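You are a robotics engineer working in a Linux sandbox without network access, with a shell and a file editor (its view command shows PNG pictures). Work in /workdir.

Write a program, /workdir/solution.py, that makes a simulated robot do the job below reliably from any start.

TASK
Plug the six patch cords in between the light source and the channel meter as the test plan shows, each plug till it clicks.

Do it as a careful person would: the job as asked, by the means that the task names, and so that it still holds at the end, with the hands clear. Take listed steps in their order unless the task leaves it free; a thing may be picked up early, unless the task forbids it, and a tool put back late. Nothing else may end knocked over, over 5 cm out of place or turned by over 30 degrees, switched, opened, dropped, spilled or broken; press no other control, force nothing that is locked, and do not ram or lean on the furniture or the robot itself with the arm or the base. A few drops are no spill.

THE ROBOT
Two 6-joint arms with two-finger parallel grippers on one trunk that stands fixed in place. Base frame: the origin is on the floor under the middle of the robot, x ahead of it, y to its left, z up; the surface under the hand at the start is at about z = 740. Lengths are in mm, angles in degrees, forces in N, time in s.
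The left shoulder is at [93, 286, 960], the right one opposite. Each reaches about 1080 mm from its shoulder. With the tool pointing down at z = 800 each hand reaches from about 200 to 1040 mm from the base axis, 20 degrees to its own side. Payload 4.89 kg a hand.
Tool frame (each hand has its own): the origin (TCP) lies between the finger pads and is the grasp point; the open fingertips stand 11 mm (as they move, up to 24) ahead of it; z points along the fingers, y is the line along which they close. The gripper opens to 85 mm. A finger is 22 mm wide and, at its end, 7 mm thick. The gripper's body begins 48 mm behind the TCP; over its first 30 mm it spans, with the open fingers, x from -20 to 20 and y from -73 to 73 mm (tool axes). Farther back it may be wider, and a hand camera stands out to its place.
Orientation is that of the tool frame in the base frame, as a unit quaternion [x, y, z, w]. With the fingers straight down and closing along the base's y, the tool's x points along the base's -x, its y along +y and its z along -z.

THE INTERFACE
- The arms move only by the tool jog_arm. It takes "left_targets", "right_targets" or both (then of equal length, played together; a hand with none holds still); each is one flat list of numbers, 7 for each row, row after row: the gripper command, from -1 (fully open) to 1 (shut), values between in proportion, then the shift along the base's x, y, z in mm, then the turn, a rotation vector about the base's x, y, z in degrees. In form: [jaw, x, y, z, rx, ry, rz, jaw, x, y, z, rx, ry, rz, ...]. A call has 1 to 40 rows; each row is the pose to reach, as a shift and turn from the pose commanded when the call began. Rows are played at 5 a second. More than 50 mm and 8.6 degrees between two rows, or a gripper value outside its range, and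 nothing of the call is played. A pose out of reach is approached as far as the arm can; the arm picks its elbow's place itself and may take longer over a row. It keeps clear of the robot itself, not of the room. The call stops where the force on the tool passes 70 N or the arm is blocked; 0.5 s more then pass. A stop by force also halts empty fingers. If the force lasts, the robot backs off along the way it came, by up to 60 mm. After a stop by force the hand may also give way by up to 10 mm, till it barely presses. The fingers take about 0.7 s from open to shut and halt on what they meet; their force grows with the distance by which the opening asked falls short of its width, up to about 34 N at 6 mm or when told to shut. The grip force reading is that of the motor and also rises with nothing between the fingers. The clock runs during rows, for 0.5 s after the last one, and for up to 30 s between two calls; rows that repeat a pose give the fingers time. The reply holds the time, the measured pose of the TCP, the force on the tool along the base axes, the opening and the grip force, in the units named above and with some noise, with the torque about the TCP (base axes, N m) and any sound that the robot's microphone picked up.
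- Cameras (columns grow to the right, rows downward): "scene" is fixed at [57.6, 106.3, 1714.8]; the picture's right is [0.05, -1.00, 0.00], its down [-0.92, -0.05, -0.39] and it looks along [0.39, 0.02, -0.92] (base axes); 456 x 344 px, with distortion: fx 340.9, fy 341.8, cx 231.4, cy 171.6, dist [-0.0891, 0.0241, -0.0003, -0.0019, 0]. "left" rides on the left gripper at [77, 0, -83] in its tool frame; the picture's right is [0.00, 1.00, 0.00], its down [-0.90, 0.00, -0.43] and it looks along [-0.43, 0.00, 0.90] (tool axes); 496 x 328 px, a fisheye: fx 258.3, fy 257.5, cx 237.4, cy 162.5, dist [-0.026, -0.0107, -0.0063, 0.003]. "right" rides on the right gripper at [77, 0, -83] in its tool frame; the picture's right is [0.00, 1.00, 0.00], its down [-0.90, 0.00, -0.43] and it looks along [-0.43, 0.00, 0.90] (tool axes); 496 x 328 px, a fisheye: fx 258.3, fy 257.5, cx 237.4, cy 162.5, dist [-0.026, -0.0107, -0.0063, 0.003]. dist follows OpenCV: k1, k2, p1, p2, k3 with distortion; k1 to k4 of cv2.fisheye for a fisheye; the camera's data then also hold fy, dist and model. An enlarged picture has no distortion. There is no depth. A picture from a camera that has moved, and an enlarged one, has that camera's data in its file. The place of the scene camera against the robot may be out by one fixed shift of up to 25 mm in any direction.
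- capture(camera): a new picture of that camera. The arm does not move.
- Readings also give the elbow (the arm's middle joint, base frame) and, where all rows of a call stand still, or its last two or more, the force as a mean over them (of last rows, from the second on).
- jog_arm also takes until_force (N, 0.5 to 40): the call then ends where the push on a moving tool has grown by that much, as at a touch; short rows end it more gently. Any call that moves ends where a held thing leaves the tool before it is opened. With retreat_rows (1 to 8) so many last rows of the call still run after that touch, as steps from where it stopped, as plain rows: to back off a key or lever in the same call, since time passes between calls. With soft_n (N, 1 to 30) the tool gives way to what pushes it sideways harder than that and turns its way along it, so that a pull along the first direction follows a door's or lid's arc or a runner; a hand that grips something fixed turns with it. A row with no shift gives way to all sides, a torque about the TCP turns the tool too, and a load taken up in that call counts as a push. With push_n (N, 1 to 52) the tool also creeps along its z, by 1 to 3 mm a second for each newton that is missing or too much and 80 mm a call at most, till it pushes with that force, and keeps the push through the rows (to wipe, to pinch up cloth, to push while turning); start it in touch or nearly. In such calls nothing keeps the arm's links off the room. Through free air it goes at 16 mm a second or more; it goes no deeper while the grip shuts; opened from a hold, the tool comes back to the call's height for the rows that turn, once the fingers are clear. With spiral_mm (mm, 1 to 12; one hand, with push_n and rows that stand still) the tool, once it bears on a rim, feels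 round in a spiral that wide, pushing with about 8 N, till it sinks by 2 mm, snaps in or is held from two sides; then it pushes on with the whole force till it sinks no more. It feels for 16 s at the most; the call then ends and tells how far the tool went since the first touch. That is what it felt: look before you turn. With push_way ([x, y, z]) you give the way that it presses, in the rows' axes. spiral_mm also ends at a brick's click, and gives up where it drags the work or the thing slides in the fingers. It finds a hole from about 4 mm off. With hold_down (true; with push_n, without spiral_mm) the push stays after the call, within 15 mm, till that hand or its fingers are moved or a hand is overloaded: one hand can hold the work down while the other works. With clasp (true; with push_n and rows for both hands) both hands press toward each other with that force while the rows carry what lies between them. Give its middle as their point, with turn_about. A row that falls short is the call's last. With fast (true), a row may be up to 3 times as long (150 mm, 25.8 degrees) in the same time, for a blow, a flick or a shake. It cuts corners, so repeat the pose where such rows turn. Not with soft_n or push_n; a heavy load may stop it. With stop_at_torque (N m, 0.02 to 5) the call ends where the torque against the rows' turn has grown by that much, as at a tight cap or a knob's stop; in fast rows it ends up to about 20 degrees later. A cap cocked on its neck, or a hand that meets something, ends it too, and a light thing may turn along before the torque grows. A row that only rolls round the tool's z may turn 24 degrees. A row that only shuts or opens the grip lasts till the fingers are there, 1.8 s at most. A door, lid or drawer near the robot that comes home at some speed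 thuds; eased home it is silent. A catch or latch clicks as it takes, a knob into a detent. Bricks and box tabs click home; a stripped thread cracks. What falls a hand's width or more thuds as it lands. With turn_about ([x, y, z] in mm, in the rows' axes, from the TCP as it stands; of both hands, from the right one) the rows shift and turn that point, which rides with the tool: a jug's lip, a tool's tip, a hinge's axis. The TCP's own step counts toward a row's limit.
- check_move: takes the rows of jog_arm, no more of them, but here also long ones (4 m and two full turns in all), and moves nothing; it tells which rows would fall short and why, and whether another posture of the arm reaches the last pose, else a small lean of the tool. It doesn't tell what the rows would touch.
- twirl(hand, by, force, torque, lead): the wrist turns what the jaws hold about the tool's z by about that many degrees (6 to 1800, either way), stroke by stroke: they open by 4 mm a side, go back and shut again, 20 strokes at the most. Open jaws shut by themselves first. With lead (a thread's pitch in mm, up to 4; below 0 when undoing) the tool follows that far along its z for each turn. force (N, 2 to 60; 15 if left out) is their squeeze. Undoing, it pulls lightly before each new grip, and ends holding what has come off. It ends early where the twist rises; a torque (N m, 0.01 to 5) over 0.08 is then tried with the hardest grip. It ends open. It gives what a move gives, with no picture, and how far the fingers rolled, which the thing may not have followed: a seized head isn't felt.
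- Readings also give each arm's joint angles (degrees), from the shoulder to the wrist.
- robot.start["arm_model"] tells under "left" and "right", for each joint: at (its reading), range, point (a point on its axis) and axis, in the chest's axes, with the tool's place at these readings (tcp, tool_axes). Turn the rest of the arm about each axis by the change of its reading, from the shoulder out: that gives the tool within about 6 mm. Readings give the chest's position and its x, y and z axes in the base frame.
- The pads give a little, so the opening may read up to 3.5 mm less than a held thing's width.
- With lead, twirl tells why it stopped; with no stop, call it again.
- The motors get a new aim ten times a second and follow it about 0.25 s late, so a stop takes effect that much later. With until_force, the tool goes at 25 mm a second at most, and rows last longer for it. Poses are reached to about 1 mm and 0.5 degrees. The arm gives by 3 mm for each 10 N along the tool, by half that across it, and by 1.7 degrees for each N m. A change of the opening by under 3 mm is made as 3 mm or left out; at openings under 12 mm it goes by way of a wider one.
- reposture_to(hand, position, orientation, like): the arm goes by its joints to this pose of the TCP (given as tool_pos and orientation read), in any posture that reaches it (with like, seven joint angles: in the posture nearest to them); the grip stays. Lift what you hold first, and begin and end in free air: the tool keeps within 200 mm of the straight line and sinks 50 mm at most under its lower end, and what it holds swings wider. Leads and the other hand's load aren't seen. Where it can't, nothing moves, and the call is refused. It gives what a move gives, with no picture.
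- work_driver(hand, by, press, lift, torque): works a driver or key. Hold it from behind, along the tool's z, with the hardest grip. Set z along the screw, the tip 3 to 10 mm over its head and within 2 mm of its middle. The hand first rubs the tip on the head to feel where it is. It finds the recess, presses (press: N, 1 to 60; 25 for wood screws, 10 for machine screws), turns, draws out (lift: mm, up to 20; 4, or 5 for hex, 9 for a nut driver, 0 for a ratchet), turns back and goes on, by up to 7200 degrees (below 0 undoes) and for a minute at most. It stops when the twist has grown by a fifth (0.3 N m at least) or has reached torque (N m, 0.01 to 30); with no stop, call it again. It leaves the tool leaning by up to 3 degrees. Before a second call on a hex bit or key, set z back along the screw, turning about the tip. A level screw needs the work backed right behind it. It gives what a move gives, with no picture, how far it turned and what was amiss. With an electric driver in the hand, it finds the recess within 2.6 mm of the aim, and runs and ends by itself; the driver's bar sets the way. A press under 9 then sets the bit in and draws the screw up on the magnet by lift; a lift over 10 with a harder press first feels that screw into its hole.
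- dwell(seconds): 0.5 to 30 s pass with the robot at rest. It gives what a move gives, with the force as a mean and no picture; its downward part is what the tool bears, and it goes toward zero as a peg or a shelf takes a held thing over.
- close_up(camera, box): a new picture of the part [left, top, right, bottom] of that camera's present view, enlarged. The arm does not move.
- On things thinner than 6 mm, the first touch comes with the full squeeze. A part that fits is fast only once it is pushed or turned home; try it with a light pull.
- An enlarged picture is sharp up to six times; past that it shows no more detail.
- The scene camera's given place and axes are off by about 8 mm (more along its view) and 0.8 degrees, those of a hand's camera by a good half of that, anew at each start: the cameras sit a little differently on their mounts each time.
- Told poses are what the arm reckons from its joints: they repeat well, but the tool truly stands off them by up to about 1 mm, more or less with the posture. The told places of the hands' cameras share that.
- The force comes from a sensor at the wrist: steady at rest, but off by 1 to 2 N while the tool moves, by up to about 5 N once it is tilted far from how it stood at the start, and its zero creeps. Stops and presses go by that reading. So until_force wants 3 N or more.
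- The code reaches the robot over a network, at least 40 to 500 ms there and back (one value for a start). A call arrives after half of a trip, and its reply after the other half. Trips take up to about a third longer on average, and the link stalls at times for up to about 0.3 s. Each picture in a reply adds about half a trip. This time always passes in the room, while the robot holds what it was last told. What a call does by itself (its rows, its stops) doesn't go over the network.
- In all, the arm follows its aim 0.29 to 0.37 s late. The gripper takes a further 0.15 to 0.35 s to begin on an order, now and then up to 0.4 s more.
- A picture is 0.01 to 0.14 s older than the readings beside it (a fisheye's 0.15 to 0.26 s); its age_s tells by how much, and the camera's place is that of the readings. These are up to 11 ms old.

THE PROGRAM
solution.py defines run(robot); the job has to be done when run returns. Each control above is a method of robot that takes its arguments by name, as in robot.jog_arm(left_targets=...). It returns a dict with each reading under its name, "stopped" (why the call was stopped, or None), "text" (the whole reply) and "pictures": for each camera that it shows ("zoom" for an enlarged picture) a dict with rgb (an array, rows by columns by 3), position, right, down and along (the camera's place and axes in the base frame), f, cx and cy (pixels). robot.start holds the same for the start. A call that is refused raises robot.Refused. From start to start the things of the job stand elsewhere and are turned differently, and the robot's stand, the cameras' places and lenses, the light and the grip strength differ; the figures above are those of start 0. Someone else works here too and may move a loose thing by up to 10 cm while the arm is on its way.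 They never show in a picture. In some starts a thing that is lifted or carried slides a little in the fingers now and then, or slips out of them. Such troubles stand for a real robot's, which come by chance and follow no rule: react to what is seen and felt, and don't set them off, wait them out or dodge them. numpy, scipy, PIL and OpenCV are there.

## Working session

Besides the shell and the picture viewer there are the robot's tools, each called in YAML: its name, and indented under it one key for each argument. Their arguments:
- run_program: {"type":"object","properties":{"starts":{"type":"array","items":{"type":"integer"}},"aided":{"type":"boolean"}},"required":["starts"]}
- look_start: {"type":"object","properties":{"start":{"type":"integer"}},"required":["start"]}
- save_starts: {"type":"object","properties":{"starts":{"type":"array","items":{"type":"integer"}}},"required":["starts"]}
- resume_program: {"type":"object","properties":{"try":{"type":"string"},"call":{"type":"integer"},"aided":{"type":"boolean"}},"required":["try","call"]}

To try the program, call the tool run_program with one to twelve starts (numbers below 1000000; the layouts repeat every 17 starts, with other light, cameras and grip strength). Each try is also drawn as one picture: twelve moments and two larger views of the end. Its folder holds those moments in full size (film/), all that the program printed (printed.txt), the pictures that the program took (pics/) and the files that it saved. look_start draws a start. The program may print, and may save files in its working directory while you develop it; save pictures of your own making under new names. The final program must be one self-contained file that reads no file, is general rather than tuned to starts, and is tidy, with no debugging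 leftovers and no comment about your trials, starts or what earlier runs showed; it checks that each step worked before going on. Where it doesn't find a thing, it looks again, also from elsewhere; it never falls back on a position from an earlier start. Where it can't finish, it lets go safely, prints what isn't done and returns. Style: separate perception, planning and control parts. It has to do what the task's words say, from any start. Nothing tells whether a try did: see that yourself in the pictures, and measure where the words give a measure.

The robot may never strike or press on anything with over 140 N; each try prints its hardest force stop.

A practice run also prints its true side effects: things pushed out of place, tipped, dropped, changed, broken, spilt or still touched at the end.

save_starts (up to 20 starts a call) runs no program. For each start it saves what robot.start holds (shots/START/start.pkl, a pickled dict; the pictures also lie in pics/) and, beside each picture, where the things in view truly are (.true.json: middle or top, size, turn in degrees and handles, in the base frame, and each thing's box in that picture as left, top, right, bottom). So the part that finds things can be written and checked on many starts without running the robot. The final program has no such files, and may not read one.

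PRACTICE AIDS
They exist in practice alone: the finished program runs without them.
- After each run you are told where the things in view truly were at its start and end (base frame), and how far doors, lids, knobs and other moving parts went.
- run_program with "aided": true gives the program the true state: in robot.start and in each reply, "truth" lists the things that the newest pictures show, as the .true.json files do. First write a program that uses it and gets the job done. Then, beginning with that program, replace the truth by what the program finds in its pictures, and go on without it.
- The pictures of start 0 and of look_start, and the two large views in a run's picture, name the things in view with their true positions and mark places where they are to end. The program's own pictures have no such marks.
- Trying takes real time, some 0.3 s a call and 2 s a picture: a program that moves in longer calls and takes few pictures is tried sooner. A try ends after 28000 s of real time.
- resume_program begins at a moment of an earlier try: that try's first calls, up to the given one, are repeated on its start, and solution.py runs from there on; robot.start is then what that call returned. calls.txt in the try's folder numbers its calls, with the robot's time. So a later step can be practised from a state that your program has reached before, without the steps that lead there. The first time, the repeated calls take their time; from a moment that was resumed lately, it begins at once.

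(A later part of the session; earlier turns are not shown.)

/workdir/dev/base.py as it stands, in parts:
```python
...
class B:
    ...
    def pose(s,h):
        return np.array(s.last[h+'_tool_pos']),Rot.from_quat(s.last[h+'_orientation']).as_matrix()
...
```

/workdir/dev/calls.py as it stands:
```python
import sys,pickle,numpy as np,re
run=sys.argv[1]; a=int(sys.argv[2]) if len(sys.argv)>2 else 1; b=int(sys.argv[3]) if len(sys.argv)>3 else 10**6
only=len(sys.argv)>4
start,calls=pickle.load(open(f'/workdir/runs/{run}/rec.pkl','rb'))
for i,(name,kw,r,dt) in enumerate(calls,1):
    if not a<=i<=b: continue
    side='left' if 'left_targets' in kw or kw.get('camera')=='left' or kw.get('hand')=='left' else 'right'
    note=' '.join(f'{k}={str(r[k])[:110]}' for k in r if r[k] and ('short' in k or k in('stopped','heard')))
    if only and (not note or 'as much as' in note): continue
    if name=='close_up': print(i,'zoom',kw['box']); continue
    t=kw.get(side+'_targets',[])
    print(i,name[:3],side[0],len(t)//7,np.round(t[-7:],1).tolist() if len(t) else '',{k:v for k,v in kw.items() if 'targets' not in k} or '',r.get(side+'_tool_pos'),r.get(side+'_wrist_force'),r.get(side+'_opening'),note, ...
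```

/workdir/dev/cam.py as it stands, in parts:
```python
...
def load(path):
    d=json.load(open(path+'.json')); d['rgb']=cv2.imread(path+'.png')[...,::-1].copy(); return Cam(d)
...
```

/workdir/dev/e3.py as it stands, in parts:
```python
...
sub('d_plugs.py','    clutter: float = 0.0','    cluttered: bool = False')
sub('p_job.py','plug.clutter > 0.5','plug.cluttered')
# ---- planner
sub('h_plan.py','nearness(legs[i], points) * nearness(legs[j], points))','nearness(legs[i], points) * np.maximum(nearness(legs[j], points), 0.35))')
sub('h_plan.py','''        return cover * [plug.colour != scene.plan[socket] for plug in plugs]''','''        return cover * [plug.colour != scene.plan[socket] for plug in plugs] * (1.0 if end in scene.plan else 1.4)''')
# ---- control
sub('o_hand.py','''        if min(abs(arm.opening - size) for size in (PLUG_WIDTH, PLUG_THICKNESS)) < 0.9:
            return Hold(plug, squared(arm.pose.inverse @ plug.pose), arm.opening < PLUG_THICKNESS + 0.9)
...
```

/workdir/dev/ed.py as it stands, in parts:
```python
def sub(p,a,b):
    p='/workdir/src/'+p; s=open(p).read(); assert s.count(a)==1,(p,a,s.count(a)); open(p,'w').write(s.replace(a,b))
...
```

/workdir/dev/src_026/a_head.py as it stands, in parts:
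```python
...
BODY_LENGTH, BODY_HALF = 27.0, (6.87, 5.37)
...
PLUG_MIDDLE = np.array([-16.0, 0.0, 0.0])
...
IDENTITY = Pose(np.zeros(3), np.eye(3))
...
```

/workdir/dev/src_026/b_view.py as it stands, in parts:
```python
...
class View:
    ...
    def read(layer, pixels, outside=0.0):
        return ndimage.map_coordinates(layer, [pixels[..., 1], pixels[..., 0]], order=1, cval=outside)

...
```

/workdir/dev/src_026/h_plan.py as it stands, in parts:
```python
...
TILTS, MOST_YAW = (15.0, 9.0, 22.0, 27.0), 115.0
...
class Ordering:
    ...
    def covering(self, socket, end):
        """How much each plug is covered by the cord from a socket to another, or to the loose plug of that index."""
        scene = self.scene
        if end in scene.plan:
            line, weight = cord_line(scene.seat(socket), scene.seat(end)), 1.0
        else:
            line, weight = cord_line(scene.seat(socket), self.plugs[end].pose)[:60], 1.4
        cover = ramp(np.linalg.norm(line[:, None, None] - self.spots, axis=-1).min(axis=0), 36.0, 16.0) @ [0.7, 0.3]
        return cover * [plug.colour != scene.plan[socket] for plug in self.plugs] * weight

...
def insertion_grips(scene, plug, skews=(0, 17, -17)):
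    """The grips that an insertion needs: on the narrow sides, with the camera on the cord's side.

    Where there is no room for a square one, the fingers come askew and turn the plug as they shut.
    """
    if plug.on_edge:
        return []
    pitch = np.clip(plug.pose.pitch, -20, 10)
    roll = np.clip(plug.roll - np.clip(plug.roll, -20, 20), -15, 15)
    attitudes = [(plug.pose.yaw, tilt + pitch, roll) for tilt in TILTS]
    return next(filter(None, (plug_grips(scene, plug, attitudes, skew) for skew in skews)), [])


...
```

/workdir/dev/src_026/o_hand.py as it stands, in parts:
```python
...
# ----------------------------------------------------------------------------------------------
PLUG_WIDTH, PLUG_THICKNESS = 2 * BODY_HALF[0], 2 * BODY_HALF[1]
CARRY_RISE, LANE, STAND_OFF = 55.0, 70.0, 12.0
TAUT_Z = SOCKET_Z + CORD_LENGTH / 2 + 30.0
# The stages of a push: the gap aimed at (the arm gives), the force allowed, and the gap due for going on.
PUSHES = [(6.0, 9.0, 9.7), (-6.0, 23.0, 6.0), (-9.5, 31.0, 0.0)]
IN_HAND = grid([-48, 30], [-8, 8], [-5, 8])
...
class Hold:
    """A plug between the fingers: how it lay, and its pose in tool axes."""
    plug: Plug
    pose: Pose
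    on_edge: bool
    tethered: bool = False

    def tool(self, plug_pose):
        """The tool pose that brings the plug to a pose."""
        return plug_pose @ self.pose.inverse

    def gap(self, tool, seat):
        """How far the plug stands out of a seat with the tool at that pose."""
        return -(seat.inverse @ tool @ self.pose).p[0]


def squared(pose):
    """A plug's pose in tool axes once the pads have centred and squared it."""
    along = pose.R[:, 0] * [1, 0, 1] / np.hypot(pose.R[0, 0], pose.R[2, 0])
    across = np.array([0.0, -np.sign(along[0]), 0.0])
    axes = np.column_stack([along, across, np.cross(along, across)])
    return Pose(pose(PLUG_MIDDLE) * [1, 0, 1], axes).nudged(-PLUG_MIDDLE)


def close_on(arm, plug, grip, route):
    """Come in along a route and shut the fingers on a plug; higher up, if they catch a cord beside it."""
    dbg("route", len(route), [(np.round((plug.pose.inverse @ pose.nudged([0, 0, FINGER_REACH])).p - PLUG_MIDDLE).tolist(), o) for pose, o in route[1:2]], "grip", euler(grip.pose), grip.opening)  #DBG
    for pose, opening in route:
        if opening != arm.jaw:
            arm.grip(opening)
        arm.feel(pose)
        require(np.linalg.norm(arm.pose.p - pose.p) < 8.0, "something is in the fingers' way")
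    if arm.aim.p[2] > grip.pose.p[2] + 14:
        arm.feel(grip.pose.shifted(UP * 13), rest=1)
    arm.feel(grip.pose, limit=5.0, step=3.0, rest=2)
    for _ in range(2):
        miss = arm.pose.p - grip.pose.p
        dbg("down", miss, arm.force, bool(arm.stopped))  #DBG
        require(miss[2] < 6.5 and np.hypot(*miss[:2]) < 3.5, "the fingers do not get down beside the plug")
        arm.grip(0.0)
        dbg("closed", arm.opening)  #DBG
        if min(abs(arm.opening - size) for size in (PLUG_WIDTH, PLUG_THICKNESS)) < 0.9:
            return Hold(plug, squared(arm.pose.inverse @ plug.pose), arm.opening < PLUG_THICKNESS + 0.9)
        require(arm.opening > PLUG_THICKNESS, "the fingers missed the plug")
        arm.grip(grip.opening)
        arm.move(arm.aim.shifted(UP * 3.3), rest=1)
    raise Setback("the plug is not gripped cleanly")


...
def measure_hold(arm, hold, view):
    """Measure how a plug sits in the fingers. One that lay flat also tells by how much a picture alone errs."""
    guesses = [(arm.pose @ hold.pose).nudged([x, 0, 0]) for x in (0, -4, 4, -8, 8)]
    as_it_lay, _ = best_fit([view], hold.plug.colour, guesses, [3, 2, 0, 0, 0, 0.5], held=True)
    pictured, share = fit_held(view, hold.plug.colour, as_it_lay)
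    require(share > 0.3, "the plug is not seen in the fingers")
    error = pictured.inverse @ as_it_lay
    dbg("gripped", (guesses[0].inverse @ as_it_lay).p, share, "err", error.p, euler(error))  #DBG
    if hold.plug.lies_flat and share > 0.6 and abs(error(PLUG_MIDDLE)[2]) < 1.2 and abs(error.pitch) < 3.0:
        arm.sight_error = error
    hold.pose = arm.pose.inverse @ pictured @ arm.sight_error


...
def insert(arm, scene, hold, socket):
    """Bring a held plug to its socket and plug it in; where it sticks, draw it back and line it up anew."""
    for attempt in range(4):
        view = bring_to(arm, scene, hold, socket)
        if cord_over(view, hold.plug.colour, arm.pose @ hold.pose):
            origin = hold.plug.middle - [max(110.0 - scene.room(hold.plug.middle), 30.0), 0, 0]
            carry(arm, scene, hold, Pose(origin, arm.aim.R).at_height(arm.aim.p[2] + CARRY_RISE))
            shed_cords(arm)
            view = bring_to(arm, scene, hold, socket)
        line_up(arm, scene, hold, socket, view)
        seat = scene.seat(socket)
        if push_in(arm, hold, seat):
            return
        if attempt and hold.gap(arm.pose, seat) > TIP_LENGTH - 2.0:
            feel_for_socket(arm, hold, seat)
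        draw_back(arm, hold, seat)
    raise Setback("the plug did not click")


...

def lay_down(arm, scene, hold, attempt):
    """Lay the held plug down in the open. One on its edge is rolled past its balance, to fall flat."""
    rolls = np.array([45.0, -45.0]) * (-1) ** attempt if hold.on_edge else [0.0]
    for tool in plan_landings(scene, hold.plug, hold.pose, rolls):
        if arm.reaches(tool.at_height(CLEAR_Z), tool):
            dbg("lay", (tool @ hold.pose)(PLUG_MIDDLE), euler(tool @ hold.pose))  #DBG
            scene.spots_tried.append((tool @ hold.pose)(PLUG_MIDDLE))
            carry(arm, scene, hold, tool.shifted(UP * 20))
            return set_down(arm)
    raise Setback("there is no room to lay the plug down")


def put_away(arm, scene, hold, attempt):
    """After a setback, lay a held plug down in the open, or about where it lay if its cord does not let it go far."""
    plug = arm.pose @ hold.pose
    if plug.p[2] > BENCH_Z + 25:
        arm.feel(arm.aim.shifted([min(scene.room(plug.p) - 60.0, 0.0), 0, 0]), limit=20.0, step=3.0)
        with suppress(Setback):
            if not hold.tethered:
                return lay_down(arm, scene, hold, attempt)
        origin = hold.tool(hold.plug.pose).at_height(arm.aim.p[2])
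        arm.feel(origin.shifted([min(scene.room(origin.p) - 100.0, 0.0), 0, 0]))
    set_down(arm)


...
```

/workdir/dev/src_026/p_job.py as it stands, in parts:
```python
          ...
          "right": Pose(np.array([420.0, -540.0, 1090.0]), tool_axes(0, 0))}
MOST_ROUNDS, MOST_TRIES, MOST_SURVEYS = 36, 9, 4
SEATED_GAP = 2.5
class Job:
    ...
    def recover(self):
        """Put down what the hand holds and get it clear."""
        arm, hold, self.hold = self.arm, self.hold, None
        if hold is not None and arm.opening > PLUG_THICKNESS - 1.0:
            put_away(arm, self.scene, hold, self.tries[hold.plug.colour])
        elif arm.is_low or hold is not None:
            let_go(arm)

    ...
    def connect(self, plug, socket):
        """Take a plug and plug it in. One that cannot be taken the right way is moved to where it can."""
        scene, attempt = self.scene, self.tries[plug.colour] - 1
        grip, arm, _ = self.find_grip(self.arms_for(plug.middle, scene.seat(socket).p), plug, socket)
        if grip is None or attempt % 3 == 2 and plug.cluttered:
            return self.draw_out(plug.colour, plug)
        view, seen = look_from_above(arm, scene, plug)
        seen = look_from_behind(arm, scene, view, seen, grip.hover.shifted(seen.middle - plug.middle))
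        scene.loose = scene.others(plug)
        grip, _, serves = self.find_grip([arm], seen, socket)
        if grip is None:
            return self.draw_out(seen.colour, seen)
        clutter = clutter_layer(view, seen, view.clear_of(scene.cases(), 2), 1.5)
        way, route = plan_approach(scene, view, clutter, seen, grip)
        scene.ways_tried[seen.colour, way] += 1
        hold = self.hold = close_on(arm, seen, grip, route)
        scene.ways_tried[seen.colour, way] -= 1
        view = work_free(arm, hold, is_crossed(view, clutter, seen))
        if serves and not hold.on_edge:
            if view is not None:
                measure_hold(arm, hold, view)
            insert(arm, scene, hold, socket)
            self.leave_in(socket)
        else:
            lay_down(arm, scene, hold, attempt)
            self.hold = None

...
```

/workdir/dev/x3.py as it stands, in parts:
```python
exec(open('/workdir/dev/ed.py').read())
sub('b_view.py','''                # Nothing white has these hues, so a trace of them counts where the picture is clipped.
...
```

```bash
cd /workdir && python3 - <<'E'
import pickle,numpy as np
from scipy.spatial.transform import Rotation as Ro
s,c=pickle.load(open('/workdir/runs/026_start74/rec.pkl','rb'))
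log=open('/workdir/runs/026_start74/log.txt').read().splitlines()
for l in log:
    w=l.split()
    if len(w)>1 and w[1] in('push','start') and (int(w[0])>=290 and int(w[0])<600 or int(w[0])>770 or 220<int(w[0])<230):
        n,k,r,dt=c[int(w[0])-1]
        R=Ro.from_quat(r['right_orientation']).as_matrix(); p=np.array(r['right_tool_pos'])
        tip=p+R@[-11,0,23.8]
        print(w[0],w[1],'tilt %.1f'%np.degrees(np.arcsin(R[0,2])),'tipx %.1f z %.1f'%(tip[0],tip[2]),r.get('right_mean force',r['right_wrist_force']),r['right_ft_torque'],'lim %.0f'%k.get('until_force',0),'STOP' if r.get('stopped') else '',r.get('heard') or '', ' '.join(w[2:5]))
    elif len(w)>1 and w[1]=='panel' and w[2]=='1' and 280<int(w[0]): print(l)
E
```

```text
221 start tilt 15.2 tipx 582.5 z 786.7 [-1.51, -0.2, 0.08] [0.0, -0.19, 0.01] lim 0   [-12.57 0.23 0.40]
222 push tilt 14.9 tipx 588.0 z 786.1 [-5.81, -0.16, 0.4] [0.01, -0.18, 0.0] lim 9   [-7.05 0.33 -0.19]
223 push tilt 14.5 tipx 596.1 z 786.0 [-17.37, -0.35, 3.52] [-0.04, -0.09, -0.03] lim 19  snap [0.98 0.36 -0.37]
 287 panel 1 [-0.11 -0.19 0.00] 0.02 1.00
294 start tilt 11.7 tipx 583.0 z 787.3 [-1.48, 0.77, -0.04] [-0.14, -0.11, -0.03] lim 0   [-12.43 -0.41 0.03]
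295 push tilt 11.6 tipx 588.4 z 787.1 [-5.02, 0.74, 0.96] [-0.14, -0.14, -0.03] lim 9   [-6.98 -0.16 -0.22]
296 push tilt 10.9 tipx 593.7 z 787.0 [-1.8, 0.8, -0.1] [-0.09, -0.25, 0.01] lim 19 STOP  [-1.76 -0.12 -0.38]
297 push tilt 9.6 tipx 596.1 z 786.4 [-25.16, -1.03, 4.23] [-0.15, 0.06, -0.03] lim 31   [0.62 -0.26 -1.15]
 301 panel 1 [0.29 -0.60 0.00] 0.12 0.99
308 start tilt 10.0 tipx 581.9 z 787.2 [-1.53, 0.41, -0.07] [-0.08, -0.14, -0.01] lim 0   [-13.77 0.59 0.12]
309 push tilt 9.8 tipx 589.0 z 786.9 [-3.1, 1.2, -1.13] [-0.09, -0.07, -0.01] lim 9   [-6.72 -0.10 -0.16]
310 push tilt 9.1 tipx 594.0 z 786.6 [0.1, 0.9, -1.6] [-0.17, -0.28, 0.01] lim 21 STOP  [-1.70 -0.28 -0.52]
311 push tilt 7.9 tipx 597.3 z 785.9 [-23.54, -2.16, 2.72] [0.0, 0.1, -0.08] lim 33   [1.53 -0.59 -1.34]
 315 panel 1 [0.42 -0.42 0.00] 0.15 0.95
322 start tilt 8.0 tipx 584.2 z 786.1 [-1.41, 0.66, -0.19] [-0.13, -0.09, -0.01] lim 0   [-12.46 0.45 -0.58]
323 push tilt 7.9 tipx 589.0 z 786.3 [-2.54, 0.78, 0.35] [-0.13, -0.2, -0.01] lim 9   [-7.70 0.44 -0.32]
324 push tilt 7.0 tipx 593.8 z 786.3 [-23.07, 0.01, 3.69] [-0.06, 0.12, -0.07] lim 22   [-2.88 0.30 -0.44]
325 push tilt 6.9 tipx 595.4 z 786.1 [-3.1, 1.2, -1.2] [-0.24, -0.29, 0.02] lim 9 STOP  [-1.30 -0.24 -0.68]
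 329 panel 1 [-0.09 -0.10 0.00] -0.01 0.98
336 start tilt 7.8 tipx 583.2 z 787.3 [-1.12, 0.24, 0.01] [-0.07, -0.15, -0.01] lim 0   [-13.41 0.26 0.11]
337 push tilt 7.4 tipx 589.6 z 786.3 [-6.42, 0.09, -1.08] [-0.1, -0.03, 0.01] lim 9   [-7.05 -0.02 -0.91]
338 push tilt 7.1 tipx 594.2 z 786.2 [-3.6, 0.2, -1.6] [0.06, -0.16, 0.0] lim 18 STOP  [-2.38 -0.23 -1.04]
339 push tilt 6.6 tipx 598.5 z 785.7 [-20.77, -2.11, 0.49] [-0.19, 0.16, -0.09] lim 29   [1.86 -1.24 -1.59]
 355 panel 1 [-1.97 0.58 0.00] -0.86 1.00
 384 panel 1 [0.06 -0.02 0.00] 0.02 1.00
 409 panel 1 [-0.25 -0.00 0.00] -0.02 1.00
420 start tilt 15.9 tipx 581.4 z 792.1 [-1.21, 0.66, 0.54] [-0.07, -0.05, -0.02] lim 0   [-13.30 0.11 0.77]
421 push tilt 15.5 tipx 585.2 z 792.3 [-1.8, 0.6, 0.8] [-0.08, -0.18, -0.03] lim 9 STOP  [-9.54 -0.24 0.93]
422 push tilt 15.0 tipx 585.7 z 792.0 [-1.5, 1.1, 0.3] [-0.1, -0.1, -0.02] lim 22 STOP  [-9.06 -0.02 0.56]
 426 panel 1 [-0.24 -0.40 0.00] -0.04 1.00
433 start tilt 13.2 tipx 581.4 z 792.5 [-1.52, 0.57, 0.6] [-0.09, -0.12, -0.02] lim 0   [-12.82 0.07 -0.30]
434 push tilt 13.0 tipx 587.1 z 792.8 [-6.57, 0.4, 1.27] [-0.14, 0.02, -0.06] lim 9   [-7.18 -0.70 -0.10]
435 push tilt 13.0 tipx 590.7 z 793.0 [4.9, -1.3, -0.8] [-0.07, -0.34, -0.05] lim 18 STOP  [-3.57 -0.93 0.10]
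436 push tilt 12.0 tipx 593.6 z 792.1 [-23.62, -2.93, 3.74] [-0.1, 0.34, -0.15] lim 38   [-0.73 -0.85 -0.83]
 440 panel 1 [0.36 -0.27 0.00] 0.10 0.97
447 start tilt 11.2 tipx 582.3 z 793.7 [-1.49, 0.39, 0.09] [-0.04, -0.18, -0.03] lim 0   [-12.63 -0.34 0.11]
448 push tilt 11.2 tipx 586.8 z 793.7 [-1.6, 0.66, 0.1] [-0.08, -0.14, -0.04] lim 9   [-8.14 -0.09 0.11]
449 push tilt 10.3 tipx 593.2 z 792.6 [-17.02, 0.09, 2.1] [-0.12, 0.06, 0.01] lim 23   [-1.87 -0.84 -1.12]
450 push tilt 9.9 tipx 594.7 z 792.4 [-23.89, -0.09, 2.93] [-0.07, 0.28, -0.03] lim 16   [-0.42 -0.66 -1.28]
 454 panel 1 [0.04 -0.56 0.00] -0.02 1.00
461 start tilt 12.9 tipx 583.5 z 793.5 [-1.46, 0.27, 0.21] [-0.05, -0.17, -0.03] lim 0   [-13.00 0.15 -0.24]
462 push tilt 12.9 tipx 588.5 z 793.6 [-1.46, 0.62, 0.51] [-0.05, -0.13, -0.02] lim 9   [-7.99 0.13 -0.14]
463 push tilt 11.6 tipx 594.0 z 793.4 [-18.86, -0.02, 3.7] [-0.01, 0.22, -0.06] lim 23   [-2.69 -0.86 -0.46]
464 push tilt 11.2 tipx 595.7 z 792.8 [-23.35, -0.02, 3.24] [0.04, 0.42, -0.07] lim 14   [-0.98 -0.57 -1.08]
 480 panel 1 [0.21 0.27 0.00] 0.02 1.00
 502 panel 1 [-0.23 -0.32 0.00] 0.02 1.00
507 start tilt 12.7 tipx 580.5 z 786.6 [-1.43, 0.14, 0.19] [0.04, -0.15, -0.01] lim 0   [-13.31 0.32 -0.33]
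508 push tilt 12.6 tipx 586.7 z 786.7 [-4.14, 0.39, 1.03] [-0.04, -0.1, -0.02] lim 9   [-7.03 0.06 -0.28]
509 push tilt 12.3 tipx 591.9 z 786.4 [-0.9, -0.6, -0.2] [0.01, -0.18, -0.05] lim 20 STOP  [-1.86 -0.15 -0.61]
510 push tilt 11.3 tipx 594.8 z 785.9 [-27.11, -1.89, 3.11] [0.03, -0.32, -0.04] lim 32 STOP  [1.09 -0.38 -1.17]
 514 panel 1 [-1.08 -0.11 0.00] -0.42 0.99
521 start tilt 10.8 tipx 577.9 z 787.6 [-1.53, 0.23, 0.52] [-0.01, -0.14, -0.02] lim 0   [-13.61 -0.02 0.32]
522 push tilt 10.8 tipx 582.4 z 787.5 [-1.85, 0.32, 0.52] [-0.01, -0.21, -0.02] lim 9   [-9.12 0.26 0.22]
523 push tilt 9.7 tipx 588.9 z 786.4 [-18.96, -0.25, 1.93] [0.07, 0.14, -0.08] lim 23   [-2.64 0.19 -0.98]
524 push tilt 9.6 tipx 589.7 z 786.6 [-25.74, -0.75, 3.02] [0.1, 0.24, -0.12] lim 14   [-1.89 0.15 -0.82]
 528 panel 1 [-0.28 -0.29 0.00] -0.15 0.97
535 start tilt 11.5 tipx 578.8 z 787.4 [-1.4, 0.3, 0.39] [-0.02, -0.17, 0.0] lim 0   [-12.76 -0.04 0.02]
536 push tilt 11.5 tipx 583.2 z 787.1 [-1.33, 0.34, 0.56] [-0.03, -0.11, -0.01] lim 9   [-8.38 0.34 -0.28]
537 push tilt 10.3 tipx 588.8 z 786.7 [-17.75, 2.11, 2.08] [0.14, 0.1, 0.0] lim 23   [-2.82 0.09 -0.82]
538 push tilt 10.1 tipx 590.4 z 786.2 [-23.37, 1.55, 2.21] [0.15, 0.16, -0.06] lim 15   [-1.20 -0.24 -1.31]
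 542 panel 1 [-0.41 -0.13 0.00] -0.14 0.98
547 start tilt 11.2 tipx 578.5 z 787.7 [-1.64, 0.1, 0.65] [0.03, -0.21, 0.0] lim 0   [-12.56 0.29 0.33]
548 push tilt 11.2 tipx 582.6 z 787.5 [-1.68, 0.43, 0.58] [-0.04, -0.2, -0.01] lim 9   [-8.47 0.67 0.13]
549 push tilt 10.4 tipx 587.9 z 786.7 [-18.56, -0.13, 2.53] [0.02, 0.08, -0.07] lim 23   [-3.17 0.29 -0.78]
550 push tilt 10.2 tipx 590.5 z 786.2 [-22.84, -1.59, 2.11] [-0.19, 0.2, -0.08] lim 14   [-0.54 -0.08 -1.26]
 565 panel 1 [0.17 -0.02 0.00] -0.11 1.00
 597 panel 1 [-0.01 -0.13 0.00] -0.02 1.00
 618 panel 1 [-0.60 0.28 0.00] 0.08 1.00
 719 panel 1 [0.31 -0.38 0.00] -0.06 1.00
 770 panel 1 [0.28 -0.42 0.00] 0.03 1.00
775 start tilt 16.7 tipx 580.5 z 789.5 [-0.69, 0.84, 1.77] [-0.04, 0.02, -0.05] lim 0   [-12.08 -0.49 -0.01]
776 push tilt 16.4 tipx 584.8 z 789.3 [-7.42, 2.33, 2.94] [0.01, 0.12, 0.01] lim 9   [-7.88 -0.17 -0.20]
777 push tilt 15.9 tipx 592.7 z 789.3 [-18.04, 3.16, 4.54] [-0.04, 0.25, -0.08] lim 16  snap [-0.02 -0.06 -0.23]
 793 panel 1 [-0.03 0.08 0.00] -0.04 1.00
```

```bash
cd /workdir && awk '$1>=571 && $1<=598' runs/026_start74/log.txt | cut -c1-200; python3 dev/calls.py 026_start74 580 590 | cut -c1-260; cat dev/t31.py | head -30
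```

```text
 571 overview or1.00/0.0(530,202,30) or1.00/0.0(507,244,30) ye1.00/0.0(482,-253,-18) ye1.00/0.0(467,-298,-18) bl1.00/0.0(445,33,0) views 3
 571 costs bl33>14:-0.56 ye-253>10:3.24 or202>02:3.34 or202>13:4.44 ye-253>01:4.44 ye-298>10:8.24 drags 
 571 ===== blue (1, 4) try 5
 574 above [443.48 32.02 745.50] [-2.00 0.00 0.00] 1.00
 577 behind [444.66 32.54 748.27] [-0.33 -1.87 -46.97] 0.68 False
 578 route 1 [] grip [179.67 16.87 -165.00] 22.00
 581 down [-0.40 -0.17 0.15] [-1.10 0.32 0.69] False
 582 closed 17.20
 584 down [-0.40 -0.07 3.45] [-0.90 0.60 -0.10] False
 585 closed 13.90
 587 free 0.00 False
 587 gripped [0.72 0.71 0.00] 0.40 err [2.72 -0.13 5.86] [0.00 -12.58 -0.00]
 588 carried 0.00 [-1.52 0.28 1.12]  None
 588 SETBACK the plug has slipped out
 591 risen [553.50 -227.90 1035.10] [1.24 0.43 -1.85] False
 594 panel 0 [-0.19 -0.09 0.00] 0.07 1.00
 597 panel 1 [-0.01 -0.13 0.00] -0.02 1.00
580 jog r 7 [0.5, 0.0, 0.0, -47.0, -0.0, 0.0, -0.0] {'until_force': 7.0} [437.5, 37.9, 783.0] [-1.4, 0.3, 0.5] 21.6  1s
581 jog r 7 [0.5, 0.0, 0.0, -13.0, 0.0, 0.0, 0.0] {'until_force': 5.0} [437.7, 38.5, 770.2] [-1.1, 0.1, 0.8] 21.6  1s
582 jog r 3 [1.0, 0.0, 0.0, 0.0, 0.0, 0.0, 0.0]  [437.7, 38.5, 770.3] [-1.4, 0.1, 1.0] 17.2  2s
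583 jog r 3 [0.5, 0.0, 0.0, 0.0, 0.0, 0.0, 0.0]  [437.7, 38.5, 770.3] [-1.2, 0.4, 0.5] 21.6  2s
584 jog r 2 [0.5, 0.0, 0.0, 3.3, 0.0, 0.0, 0.0]  [437.7, 38.6, 773.5] [-0.9, 0.6, -0.1] 21.6  1s
585 jog r 3 [1.0, 0.0, 0.0, 0.0, 0.0, 0.0, 0.0]  [437.5, 38.9, 774.3] [-1.3, 0.7, 2.8] 13.9  2s
586 jog r 2 [1.0, 0.0, 0.0, 5.0, 0.0, 0.0, 0.0]  [436.8, 39.2, 780.8] [-3.7, 0.8, 7.1] 0.0 stopped=stopped in row 2 (right hand): the force on the tool passed its limit at 70 N (the readings are from after the 3s
587 zoom [186, 138, 268, 264]
588 jog r 40 [1.0, 110.3, -266.7, 87.9, 13.5, -8.6, 1.3] {'until_force': 7.0} [548.0, -227.7, 865.8] [-1.8, 0.4, 0.9] 0.0  16s
589 jog r 3 [0.5, 0.0, 0.0, 0.0, 0.0, 0.0, 0.0]  [547.9, -227.7, 865.8] [-1.5, 0.2, 1.2] 21.9  1s
590 jog r 4 [0.5, -8.3, 0.6, 25.0, 0.0, 0.0, 0.0] {'until_force': 10.0} [539.2, -227.8, 890.4] [-2.0, 0.5, 1.1] 21.9  1s
import re,glob,sys,numpy as np
def nums(s): return [float(x) for x in re.findall(r'-?\d+\.\d+',s)]
rows=[]
for d in sorted(glob.glob('/workdir/runs/'+sys.argv[1])):
    cur=None
    for l in open(d+'/log.txt'):
        w=l.split()
        if len(w)<2: continue
        n=nums(l)
        if w[1]=='=====': cur=dict(run=d[-11:],call=w[0],col=w[2],push=[],starts=[]); rows.append(cur)
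        if cur is None: continue
        if w[1]=='behind': cur['flat']='True' in l; cur['bs']=n[6]
        if w[1]=='closed': cur['closed']=n[0]
        if w[1]=='gripped': cur['share']=n[3]; cur['err']=n[4:7]+[n[8]]
        if w[1]=='start': cur['starts'].append(n[:3])
        if w[1]=='push': cur['push'].append((n[0],n[3],'snap' in l,'True' in l))
rows=[r for r in rows if 'share' in r and r['starts']]
E=np.array([r['err'] for r in rows if r['flat']]); print(len(rows),np.percentile(E,[2,16,50,84,98],axis=0).round(2))
print('share',np.percentile([r['share'] for r in rows if r['flat']],[2,5,16,50]))
for r in rows:
    bad=len(r['starts'])>1 or not r['push'][-1][2]
    if bad or r['closed']>13.85 or r['flat'] and (r['share']<0.66 or abs(r['err'][0]+.4)>1.2): print('BAD' if bad else '   ',r['run'],r['call'],r['col'],r['flat'],r['bs'],r['closed'],r['share'],r['err'],r['starts'][0],[(p[0],p[1]) for p in r['push'][:2]])
```

```bash
cd /workdir && cat > dev/t44.py <<'E'
import re,glob,sys,pickle,numpy as np
def nums(s): return [float(x) for x in re.findall(r'-?\d+\.\d+',s)]
allr=[];meds=[]
for d in sorted(glob.glob('/workdir/runs/02[1256]_*')):
    s,c=pickle.load(open(d+'/rec.pkl','rb')); per={'left':[],'right':[]}
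    for l in open(d+'/log.txt'):
        w=l.split(); n=nums(l)
        if len(w)<2: continue
        if w[1]=='behind': flat='True' in l
        if w[1]=='free': back=n[0]
        if w[1]=='gripped' and flat:
            side=c[int(w[0])-1][1]['camera']; e=n[4:7]; pitch=n[8]
            per[side].append((e[0],e[2]+16*np.sin(np.radians(pitch)),pitch,n[3],back,int(w[0])))
    for side,v in per.items():
        if len(v)<3: continue
        v=np.array(v); m=np.median(v[:,:3],axis=0); meds.append(m)
        for r in v: allr.append((*(r[:3]-m),r[3],r[4])); 
        for r in v:
            if (abs(r[2]-m[2])>1.3 or abs(r[0]-m[0])>1.0 or abs(r[1]-m[1])>0.6) and r[3]>0.6 and abs(r[2])<3 and abs(r[1])<1.2: print(d[-11:],side,int(r[5]),(r[:3]-m).round(2),r[3],r[4],'med',m.round(2))
A=np.array(allr); print('medians x,z,pitch',np.percentile(meds,[2,16,50,84,98],axis=0).round(2))
for name,sel in(('plain',A[:,4]==0),('drawn back',A[:,4]>0)): print(name,sel.sum(),np.percentile(A[sel,:4],[2,16,50,84,98],axis=0).round(2))
E
python3 dev/t44.py
```

```text
021_start52 left 217 [ 1.35 -1.12 -0.89] 0.84 0.0 med [-0.38  0.48  1.23]
021_start52 right 54 [-1.08  0.78  0.28] 0.82 0.0 med [ 0.82 -0.41  0.65]
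021_start52 right 118 [ 0.88 -0.64 -0.35] 0.82 0.0 med [ 0.82 -0.41  0.65]
021_start54 left 121 [ 1.38 -1.12 -0.82] 0.84 0.0 med [-0.34  0.49  1.06]
021_start54 right 54 [ 1.52 -1.07 -0.58] 0.84 0.0 med [-0.05  0.23  1.02]
021_start55 left 119 [ 1.08 -0.9  -0.87] 0.84 0.0 med [0.05 0.18 1.17]
021_start55 right 54 [ 1.09 -0.77 -0.78] 0.84 0.0 med [0.12 0.14 1.13]
021_start60 left 173 [ 0.98 -0.68 -0.51] 0.84 0.0 med [ 0.4  -0.11  1.07]
021_start60 right 74 [ 1.18 -0.93 -0.8 ] 0.84 0.0 med [-0.24  0.4   1.18]
021_start61 left 111 [ 1.37 -0.93 -0.06] 0.8 24.0 med [-0.06  0.26  1.19]
021_start61 left 446 [ 0.94 -0.95 -1.35] 0.63 0.0 med [-0.06  0.26  1.19]
021_start61 right 144 [ 1.44 -1.05 -0.78] 0.83 0.0 med [-0.2   0.37  1.19]
021_start61 right 176 [ 1.12 -0.82 -0.64] 0.84 0.0 med [-0.2   0.37  1.19]
021_start64 left 121 [ 1.29 -1.   -0.68] 0.84 0.0 med [0.11 0.13 1.09]
021_start64 left 153 [ 1.22 -0.94 -0.72] 0.84 0.0 med [0.11 0.13 1.09]
021_start66 left 121 [ 1.3  -0.87 -0.5 ] 0.84 0.0 med [-0.08  0.26  1.  ]
021_start66 left 215 [ 1.42 -0.95 -0.46] 0.84 0.0 med [-0.08  0.26  1.  ]
021_start66 right 54 [ 0.95 -0.71 -0.47] 0.84 0.0 med [-0.42  0.49  1.23]
022_start53 left 119 [-1.03  0.86  0.24] 0.84 0.0 med [-0.07  0.23  0.96]
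022_start53 right 54 [ 0.93 -0.69 -0.24] 0.86 0.0 med [-0.14  0.35  1.2 ]
022_start53 right 283 [-0.92  0.69  0.02] 0.84 0.0 med [-0.14  0.35  1.2 ]
022_start56 left 87 [ 0.9  -0.75 -0.71] 0.82 0.0 med [-0.12  0.28  0.84]
022_start56 left 117 [ 1.2  -0.82 -0.22] 0.82 0.0 med [-0.12  0.28  0.84]
022_start57 left 155 [ 0.8  -0.75 -0.69] 0.84 0.0 med [0.34 0.07 1.1 ]
022_start57 right 188 [ 1.13 -0.61 -0.21] 0.84 0.0 med [ 0.2  -0.04  1.  ]
022_start58 right 54 [ 1.43 -0.94 -0.57] 0.84 0.0 med [-0.06  0.22  1.01]
022_start58 right 86 [ 1.39 -0.88 -0.46] 0.84 0.0 med [-0.06  0.22  1.01]
022_start58 right 249 [ 0.94 -0.67 -0.59] 0.84 0.0 med [-0.06  0.22  1.01]
022_start59 left 447 [-1.04  0.75  0.39] 0.84 0.0 med [0.23 0.02 0.84]
022_start59 right 54 [ 1.92 -1.35 -0.8 ] 0.84 0.0 med [-0.42  0.51  1.24]
022_start62 right 54 [-0.67  0.79  0.13] 0.84 0.0 med [-0.35  0.15  1.24]
022_start63 left 224 [ 0.84 -0.7  -0.58] 0.84 24.0 med [-0.19  0.4   1.23]
022_start63 right 54 [-0.96  0.8   0.31] 0.85 0.0 med [0.04 0.17 1.2 ]
022_start81 left 121 [ 0.86 -0.62 -0.31] 0.84 0.0 med [-0.27  0.39  0.95]
022_start81 left 185 [ 1.16 -0.8  -0.29] 0.84 0.0 med [-0.27  0.39  0.95]
025_start65 left 89 [ 1.72 -1.28 -0.48] 0.84 0.0 med [0.24 0.09 0.94]
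025_start65 left 370 [ 1.1  -0.9  -0.61] 0.84 0.0 med [0.24 0.09 0.94]
025_start67 right 54 [ 0.8  -0.76 -0.86] 0.84 0.0 med [-0.56  0.72  1.35]
025_start77 left 450 [-0.74  0.64  0.23] 0.71 0.0 med [-0.02  0.11  0.9 ]
025_start78 left 349 [-0.76  0.65  0.42] 0.84 24.0 med [0.08 0.07 0.74]
025_start78 right 452 [ 0.73 -0.6  -0.06] 0.84 0.0 med [-0.46  0.54  1.02]
025_start79 right 54 [ 0.79 -0.64 -0.66] 0.84 0.0 med [-0.18  0.29  1.02]
025_start83 left 225 [ 1.54 -1.04 -0.66] 0.84 0.0 med [-0.68  0.65  1.47]
025_start96 left 156 [ 0.9  -0.73 -0.73] 0.86 0.0 med [0.03 0.16 0.97]
025_start98 left 185 [ 1.15 -0.76 -0.51] 0.84 0.0 med [-0.06  0.08  0.74]
025_start98 left 320 [-1.03  0.92  0.12] 0.84 24.0 med [-0.06  0.08  0.74]
26_start100 left 151 [ 0.98 -0.72 -0.62] 0.84 0.0 med [ 0.5  -0.2   1.06]
026_start68 left 119 [ 1.42 -1.   -0.64] 0.84 0.0 med [-0.08  0.24  1.1 ]
026_start69 left 151 [ 1.34 -0.89 -0.55] 0.84 0.0 med [0.05 0.08 1.  ]
026_start70 left 357 [-1.05  0.72  0.65] 0.84 0.0 med [ 1.31 -0.72  0.68]
026_start70 right 394 [ 1.48 -1.1  -0.64] 0.81 24.0 med [-0.09  0.29  1.12]
026_start71 left 119 [ 2.11 -1.52 -0.86] 0.84 0.0 med [-0.67  0.69  1.14]
026_start71 right 54 [ 1.08 -0.86 -0.74] 0.84 0.0 med [-0.24  0.42  1.2 ]
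026_start72 left 124 [ 1.33 -0.9  -0.57] 0.84 0.0 med [-0.2   0.35  1.14]
026_start72 left 156 [-1.11  0.77  0.  ] 0.84 0.0 med [-0.2   0.35  1.14]
026_start72 right 58 [ 1.53 -1.16 -0.43] 0.84 0.0 med [-0.55  0.62  0.96]
026_start72 right 286 [ 0.97 -0.77 -0.35] 0.84 0.0 med [-0.55  0.62  0.96]
026_start73 right 54 [ 1.85 -1.24 -0.63] 0.84 0.0 med [-0.48  0.52  1.21]
026_start74 right 280 [ 1.53 -1.7  -3.37] 0.61 24.0 med [-0.46  0.54  1.15]
026_start75 left 185 [ 1.87 -1.45 -1.04] 0.84 0.0 med [-0.23  0.38  1.16]
026_start75 right 86 [ 1.08 -0.74 -0.52] 0.84 0.0 med [-0.14  0.23  1.03]
026_start75 right 251 [ 0.92 -0.64 -0.67] 0.79 0.0 med [-0.14  0.23  1.03]
026_start76 left 119 [-1.28  0.9   0.27] 0.84 0.0 med [ 0.84 -0.38  0.89]
026_start80 left 184 [ 0.98 -0.69 -0.57] 0.84 0.0 med [-0.3   0.44  1.38]
026_start80 left 218 [ 1.4  -0.99 -0.64] 0.84 24.0 med [-0.3   0.44  1.38]
medians x,z,pitch [[-0.64 -0.4   0.68]
 [-0.42  0.02  0.94]
 [-0.08  0.25  1.1 ]
 [ 0.23  0.49  1.24]
 [ 0.83  0.68  1.4 ]]
plain 326 [[-0.99 -1.18 -0.88  0.74]
 [-0.46 -0.59 -0.48  0.84]
 [ 0.    0.    0.    0.84]
 [ 0.86  0.34  0.21  0.84]
 [ 1.63  0.77  0.5   0.85]]
drawn back 61 [[-0.98 -1.67 -3.01  0.61]
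 [-0.36 -0.32 -0.34  0.8 ]
 [ 0.    0.    0.02  0.84]
 [ 0.42  0.25  0.28  0.84]
 [ 1.52  0.87  0.86  0.85]]
```

```bash
cd /workdir && python3 - <<'E'
exec(open('/workdir/dev/ed.py').read())
sub('o_hand.py',"PUSHES = [(6.0, 9.0, 9.7), (-6.0, 23.0, 6.0), (-9.5, 31.0, 0.0)]","PUSHES = [(6.0, 9.0, 9.7), (-6.0, 23.0, 6.0), (-12.0, 31.0, 0.0)]")
sub('o_hand.py','''    """A plug between the fingers: how it lay, and its pose in tool axes."""
    plug: Plug
    pose: Pose
    on_edge: bool
''','''    """A plug between the fingers: how it lay, its pose in tool axes, and whether they have it by its narrow sides."""
    plug: Plug
    pose: Pose
    by_sides: bool
''')
sub('o_hand.py',"""        if min(abs(arm.opening - size) for size in (PLUG_WIDTH, PLUG_THICKNESS)) < 0.9:
            return Hold(plug, squared(arm.pose.inverse @ plug.pose), arm.opening < PLUG_THICKNESS + 0.9)
""","""        by_sides, by_faces, by_corners = np.abs(arm.opening - np.array([PLUG_WIDTH, PLUG_THICKNESS, PLUG_DIAGONAL])) < 0.9
        if by_sides or by_faces or by_corners and abs(plug.roll) > 30.0:
            return Hold(plug, squared(arm.pose.inverse @ plug.pose), by_sides)
""")
sub('o_hand.py',"""        by_sides, by_faces, by_corners = np.abs(arm.opening - np.array([PLUG_WIDTH, PLUG_THICKNESS, PLUG_DIAGONAL])) < 0.9
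""","""        by_sides, by_faces, by_corners = (abs(arm.opening - size) < 0.9 for size in PLUG_SIZES)
""")
sub('o_hand.py',"""PLUG_WIDTH, PLUG_THICKNESS = 2 * BODY_HALF[0], 2 * BODY_HALF[1]
""","""PLUG_WIDTH, PLUG_THICKNESS = 2 * BODY_HALF[0], 2 * BODY_HALF[1]
PLUG_SIZES = (PLUG_WIDTH, PLUG_THICKNESS, np.hypot(PLUG_WIDTH, PLUG_THICKNESS))
""")
sub('o_hand.py',"share > 0.6 and abs(error(PLUG_MIDDLE)[2]) < 1.2 and abs(error.pitch) < 3.0:","share > 0.72 and abs(error(PLUG_MIDDLE)[2]) < 1.5 and abs(error.pitch) < 2.1:")
sub('o_hand.py','''    """Bring a held plug to its socket and plug it in; where it sticks, draw it back and line it up anew."""
    for attempt in range(4):
''','''    """Bring a held plug to its socket and plug it in; where it sticks, draw it back and line it up anew.

    Where it has stuck twice, the correction of the pictures may itself be wrong and is dropped.
    """
    for attempt in range(4):
        if attempt == 2:
            arm.sight_error = IDENTITY
''')
sub('o_hand.py','''def lay_down(arm, scene, hold, attempt):
    """Lay the held plug down in the open. One on its edge is rolled past its balance, to fall flat."""
    rolls = np.array([45.0, -45.0]) * (-1) ** attempt if hold.on_edge else [0.0]
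''','''def lay_down(arm, scene, hold):
    """Lay the held plug down in the open. One on its edge is rolled past its balance, to fall flat."""
    rolls = [0.0] if hold.by_sides else np.copysign(45.0, hold.plug.roll) * np.array([-1, 1])
''')
sub('o_hand.py',"def put_away(arm, scene, hold, attempt):","def put_away(arm, scene, hold):")
sub('o_hand.py',"return lay_down(arm, scene, hold, attempt)","return lay_down(arm, scene, hold)")
sub('p_job.py',"put_away(arm, self.scene, hold, self.tries[hold.plug.colour])","put_away(arm, self.scene, hold)")
sub('p_job.py',"lay_down(arm, scene, hold, attempt)","lay_down(arm, scene, hold)")
sub('p_job.py',"if serves and not hold.on_edge:","if serves and hold.by_sides:")
sub('p_job.py',"        scene, attempt = self.scene, self.tries[plug.colour] - 1\n","        scene = self.scene\n")
sub('p_job.py',"if grip is None or attempt % 3 == 2 and plug.cluttered:","if grip is None or self.tries[plug.colour] % 3 == 0 and plug.cluttered:")
sub('p_job.py',"MOST_ROUNDS, MOST_TRIES, MOST_SURVEYS = 36, 9, 4","MOST_ROUNDS, MOST_TRIES, MOST_SURVEYS = 48, 13, 4")
sub('h_plan.py',"""    roll = np.clip(plug.roll - np.clip(plug.roll, -20, 20), -15, 15)
    attitudes = [(plug.pose.yaw, tilt + pitch, roll) for tilt in TILTS]
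""","""    # The pads square a plug that is rolled a little. The hand follows the rest, though it then gets less deep.
    roll = np.copysign(np.interp(abs(plug.roll), [20, 35, 39, 55], [0, 15, 15, 30]), plug.roll)
    attitudes = [(plug.pose.yaw, tilt + pitch, roll) for tilt in (sorted(TILTS) if abs(roll) > 18 else TILTS)]
""")
E
grep -n "on_edge\|attempt" src/o_hand.py src/p_job.py | head -30; python3 dev/resume.py 026_start74 355 'job.advance(); job.advance()'
```

```text
src/o_hand.py:209:    for attempt in range(4):
src/o_hand.py:210:        if attempt == 2:
src/o_hand.py:222:        if attempt and hold.gap(arm.pose, seat) > TIP_LENGTH - 2.0:
src/p_job.py:40:    def attempt(self, subject, step, *arguments):
src/p_job.py:102:            self.attempt(colour, self.search, colour)
src/p_job.py:103:        elif not self.attempt(colour, self.connect, plug, socket):
src/p_job.py:196:                        self.attempt(scene.plan[socket], self.press_home, socket, gap)
src/p_job.py:206:            self.oriented = self.attempt("bench", step)
src/p_job.py:210:        self.attempt("bench", self.park)
2036 solution.py
next would be jog_arm
```

resume_program:
  try: "026_start74"
  call: 355

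```text
start 74: the program ran to its end; ended at 1081 s after 106 calls; force stops 0; side effects: none; picture: runs/027_start74/film.png
truly, at the start (base frame, mm): orange patch cord middle [400.0, 157.0, 742.0]; orange plug middle [506.0, 245.0, 745.0], turned -61.0 degrees; orange plug middle [530.0, 203.0, 745.0], turned -61.0 degrees; blue patch cord middle [366.0, 73.0, 742.0]; blue plug middle [501.0, 105.0, 745.0], turned -87.0 degrees; blue plug middle [503.0, 57.0, 745.0], turned -87.0 degrees; teal patch cord middle [396.0, -11.0, 742.0]; teal plug middle [531.0, 15.0, 745.0], turned -89.0 degrees; teal plug middle [532.0, -33.0, 745.0], turned -89.0 degrees; green patch cord middle [349.0, -77.0, 742.0]; green plug middle [486.0, -65.0, 745.0], turned -95.0 degrees; green plug middle [482.0, -112.0, 745.0], turned -95.0 degrees; purple patch cord middle [368.0, -171.0, 742.0]; purple plug middle [506.0, -162.0, 745.0], turned -96.0 degrees; purple plug middle [501.0, -210.0, 745.0], turned -96.0 degrees; yellow patch cord middle [346.0, -232.0, 742.0]
truly, at the end (base frame, mm): orange patch cord middle [400.0, 157.0, 742.0]; orange plug middle [506.0, 245.0, 745.0], turned -61.0 degrees; orange plug middle [530.0, 203.0, 745.0], turned -61.0 degrees; blue patch cord middle [478.0, -106.0, 760.0]; blue plug middle [584.0, -230.0, 785.0], turned -93.0 degrees; blue plug middle [584.0, 0.0, 785.0], turned -90.0 degrees; teal patch cord middle [520.0, -19.0, 786.0]; teal plug middle [584.0, 179.0, 785.0], turned -88.0 degrees; teal plug middle [588.0, -158.0, 785.0], turned -94.0 degrees; green patch cord middle [475.0, -72.0, 757.0]; green plug middle [584.0, 36.0, 785.0], turned -89.0 degrees; green plug middle [590.0, -122.0, 785.0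], turned -94.0 degrees; purple patch cord middle [491.0, -103.0, 762.0]; purple plug middle [584.0, 72.0, 785.0], turned -89.0 degrees; purple plug middle [582.0, -266.0, 785.0], turned -94.0 degrees; yellow patch cord middle [416.0, -152.0, 753.0]
real 436 s, in calls 425 s
```

```bash
cd /workdir && cut -c1-170 runs/027_start74/log.txt | grep -v "costs\|overview" | head -70
```

```text
   6 ===== blue (1, 4) try 2
   9 above [461.02 258.81 745.50] [10.00 0.00 0.00] 1.00
  12 behind [460.27 259.18 748.56] [10.26 -0.77 -47.14] 0.83 False
  13 route 1 [] grip [-169.74 9.77 -157.37] 22.00
  16 down [0.20 -0.03 -0.08] [-0.70 0.71 0.22] False
  17 closed 13.60
  19 free 0.00 False
  19 gripped [-1.26 -0.90 0.00] 0.70 err [-1.51 0.08 1.36] [0.00 -2.34 -0.00]
  21 carried 13.60 [-1.29 0.58 0.21]  None
  22 panel 1 [-0.41 -0.32 0.00] -0.02 0.99
  24 inhand [0.18 0.42 -0.20] [0.00 0.13 0.00] 0.76 slide [0.09 0.03 0.07]
  24 socket [0.00 0.34 -0.12] 0.62
  27 start [-12.78 0.24 0.84] [-0.34 -0.31 0.00]
  28   push [-7.85 -0.28 0.57] [-5.67 -1.71 0.71]  False
  29   push [-7.35 -0.49 0.50] [-2.45 -1.26 0.80]  True
  32 carried 13.60 [-1.32 0.72 0.34]  None
  33 panel 1 [0.09 -0.16 0.00] -0.00 0.99
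  35 inhand [0.01 0.22 -0.26] [0.00 0.63 0.00] 0.71 slide [0.13 0.20 0.31]
  35 socket [-0.00 0.12 0.14] 0.64
  38 start [-13.03 -0.22 1.04] [-0.32 -0.30 0.23]
  39   push [-7.64 -0.15 0.76] [-4.34 -0.45 -0.13]  False
  40   push [-1.78 -0.67 0.28] [-21.27 -1.80 4.58]  True
  41   push [-1.69 -0.60 0.30] [-1.46 -0.19 -0.15]  True
  44 carried 13.60 [-1.35 0.44 0.38]  None
  45 panel 1 [0.03 -0.19 0.00] -0.05 0.99
  47 inhand [-0.32 0.20 -1.03] [-0.00 1.88 0.00] 0.72 slide [0.05 1.01 1.34]
  49 inhand [-0.15 -0.16 0.19] [0.00 0.20 -0.00] 0.73 slide [0.07 0.04 0.02]
  49 socket [0.00 0.04 -0.13] 0.61
  52 start [-13.31 0.04 0.64] [-0.08 -0.17 -0.18]
  53   push [-7.67 0.07 -0.39] [-3.97 -1.05 -0.80]  False
  54   push [-2.46 -0.46 -0.42] [-22.53 -2.16 3.13]  True
  55   push [-2.46 -0.46 -0.42] [-1.10 -0.08 -0.82]  True
  58 carried 13.60 [-1.24 0.57 0.32]  None
  59 panel 1 [-0.26 0.06 0.00] -0.01 0.98
  61 inhand [-0.45 0.41 0.12] [-0.00 2.32 0.00] 0.74 slide [0.71 0.21 0.56]
  63 inhand [-0.67 -0.10 -0.32] [0.00 0.07 -0.00] 0.71 slide [0.70 0.69 0.69]
  65 inhand [0.16 -0.07 -0.23] [0.00 -0.02 -0.00] 0.72 slide [0.02 0.08 0.09]
  65 socket [0.00 0.21 -0.06] 0.50
  68 start [-13.23 0.36 0.10] [-0.06 0.16 0.00]
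  69   push [-8.58 0.34 -0.42] [-3.16 -0.56 -0.83]  False
  70   push [0.96 -0.07 -0.51] [-13.57 -2.68 2.01] snap False
  74 risen [584.50 -229.50 1035.90] [0.62 -0.73 -1.16] False
  80 ===== yellow (1, 0) try 1
  83 above [482.22 -251.59 745.50] [-18.00 0.00 0.00] 1.00
  86 behind [482.71 -251.84 745.50] [-18.12 0.00 0.00] 0.81 True
  87 route 1 [] grip [161.88 15.00 180.00] 22.00
  90 down [-0.10 0.68 0.16] [-0.99 0.56 0.76] False
  91 closed 13.60
  93 free 0.00 False
  93 gripped [1.18 -0.16 -0.00] 0.84 err [0.25 0.01 -0.30] [-0.00 1.13 0.00]
  94 carried 13.60 [-1.43 0.47 0.42]  None
  95 panel 1 [-0.07 -0.05 0.00] 0.13 1.00
  97 inhand [0.08 0.16 -0.36] [-0.00 0.14 0.00] 0.84 slide [0.11 0.26 0.29]
  97 socket [0.00 0.10 0.17] 0.54
 100 start [-12.40 0.61 0.46] [-0.04 0.11 -0.04]
 101   push [-7.22 0.14 0.00] [-3.44 0.71 -1.50]  False
 102   push [1.61 0.29 -0.18] [-13.56 -0.73 2.03] snap False
 106 risen [590.80 -86.10 1037.80] [1.61 -0.14 -0.31] False
```

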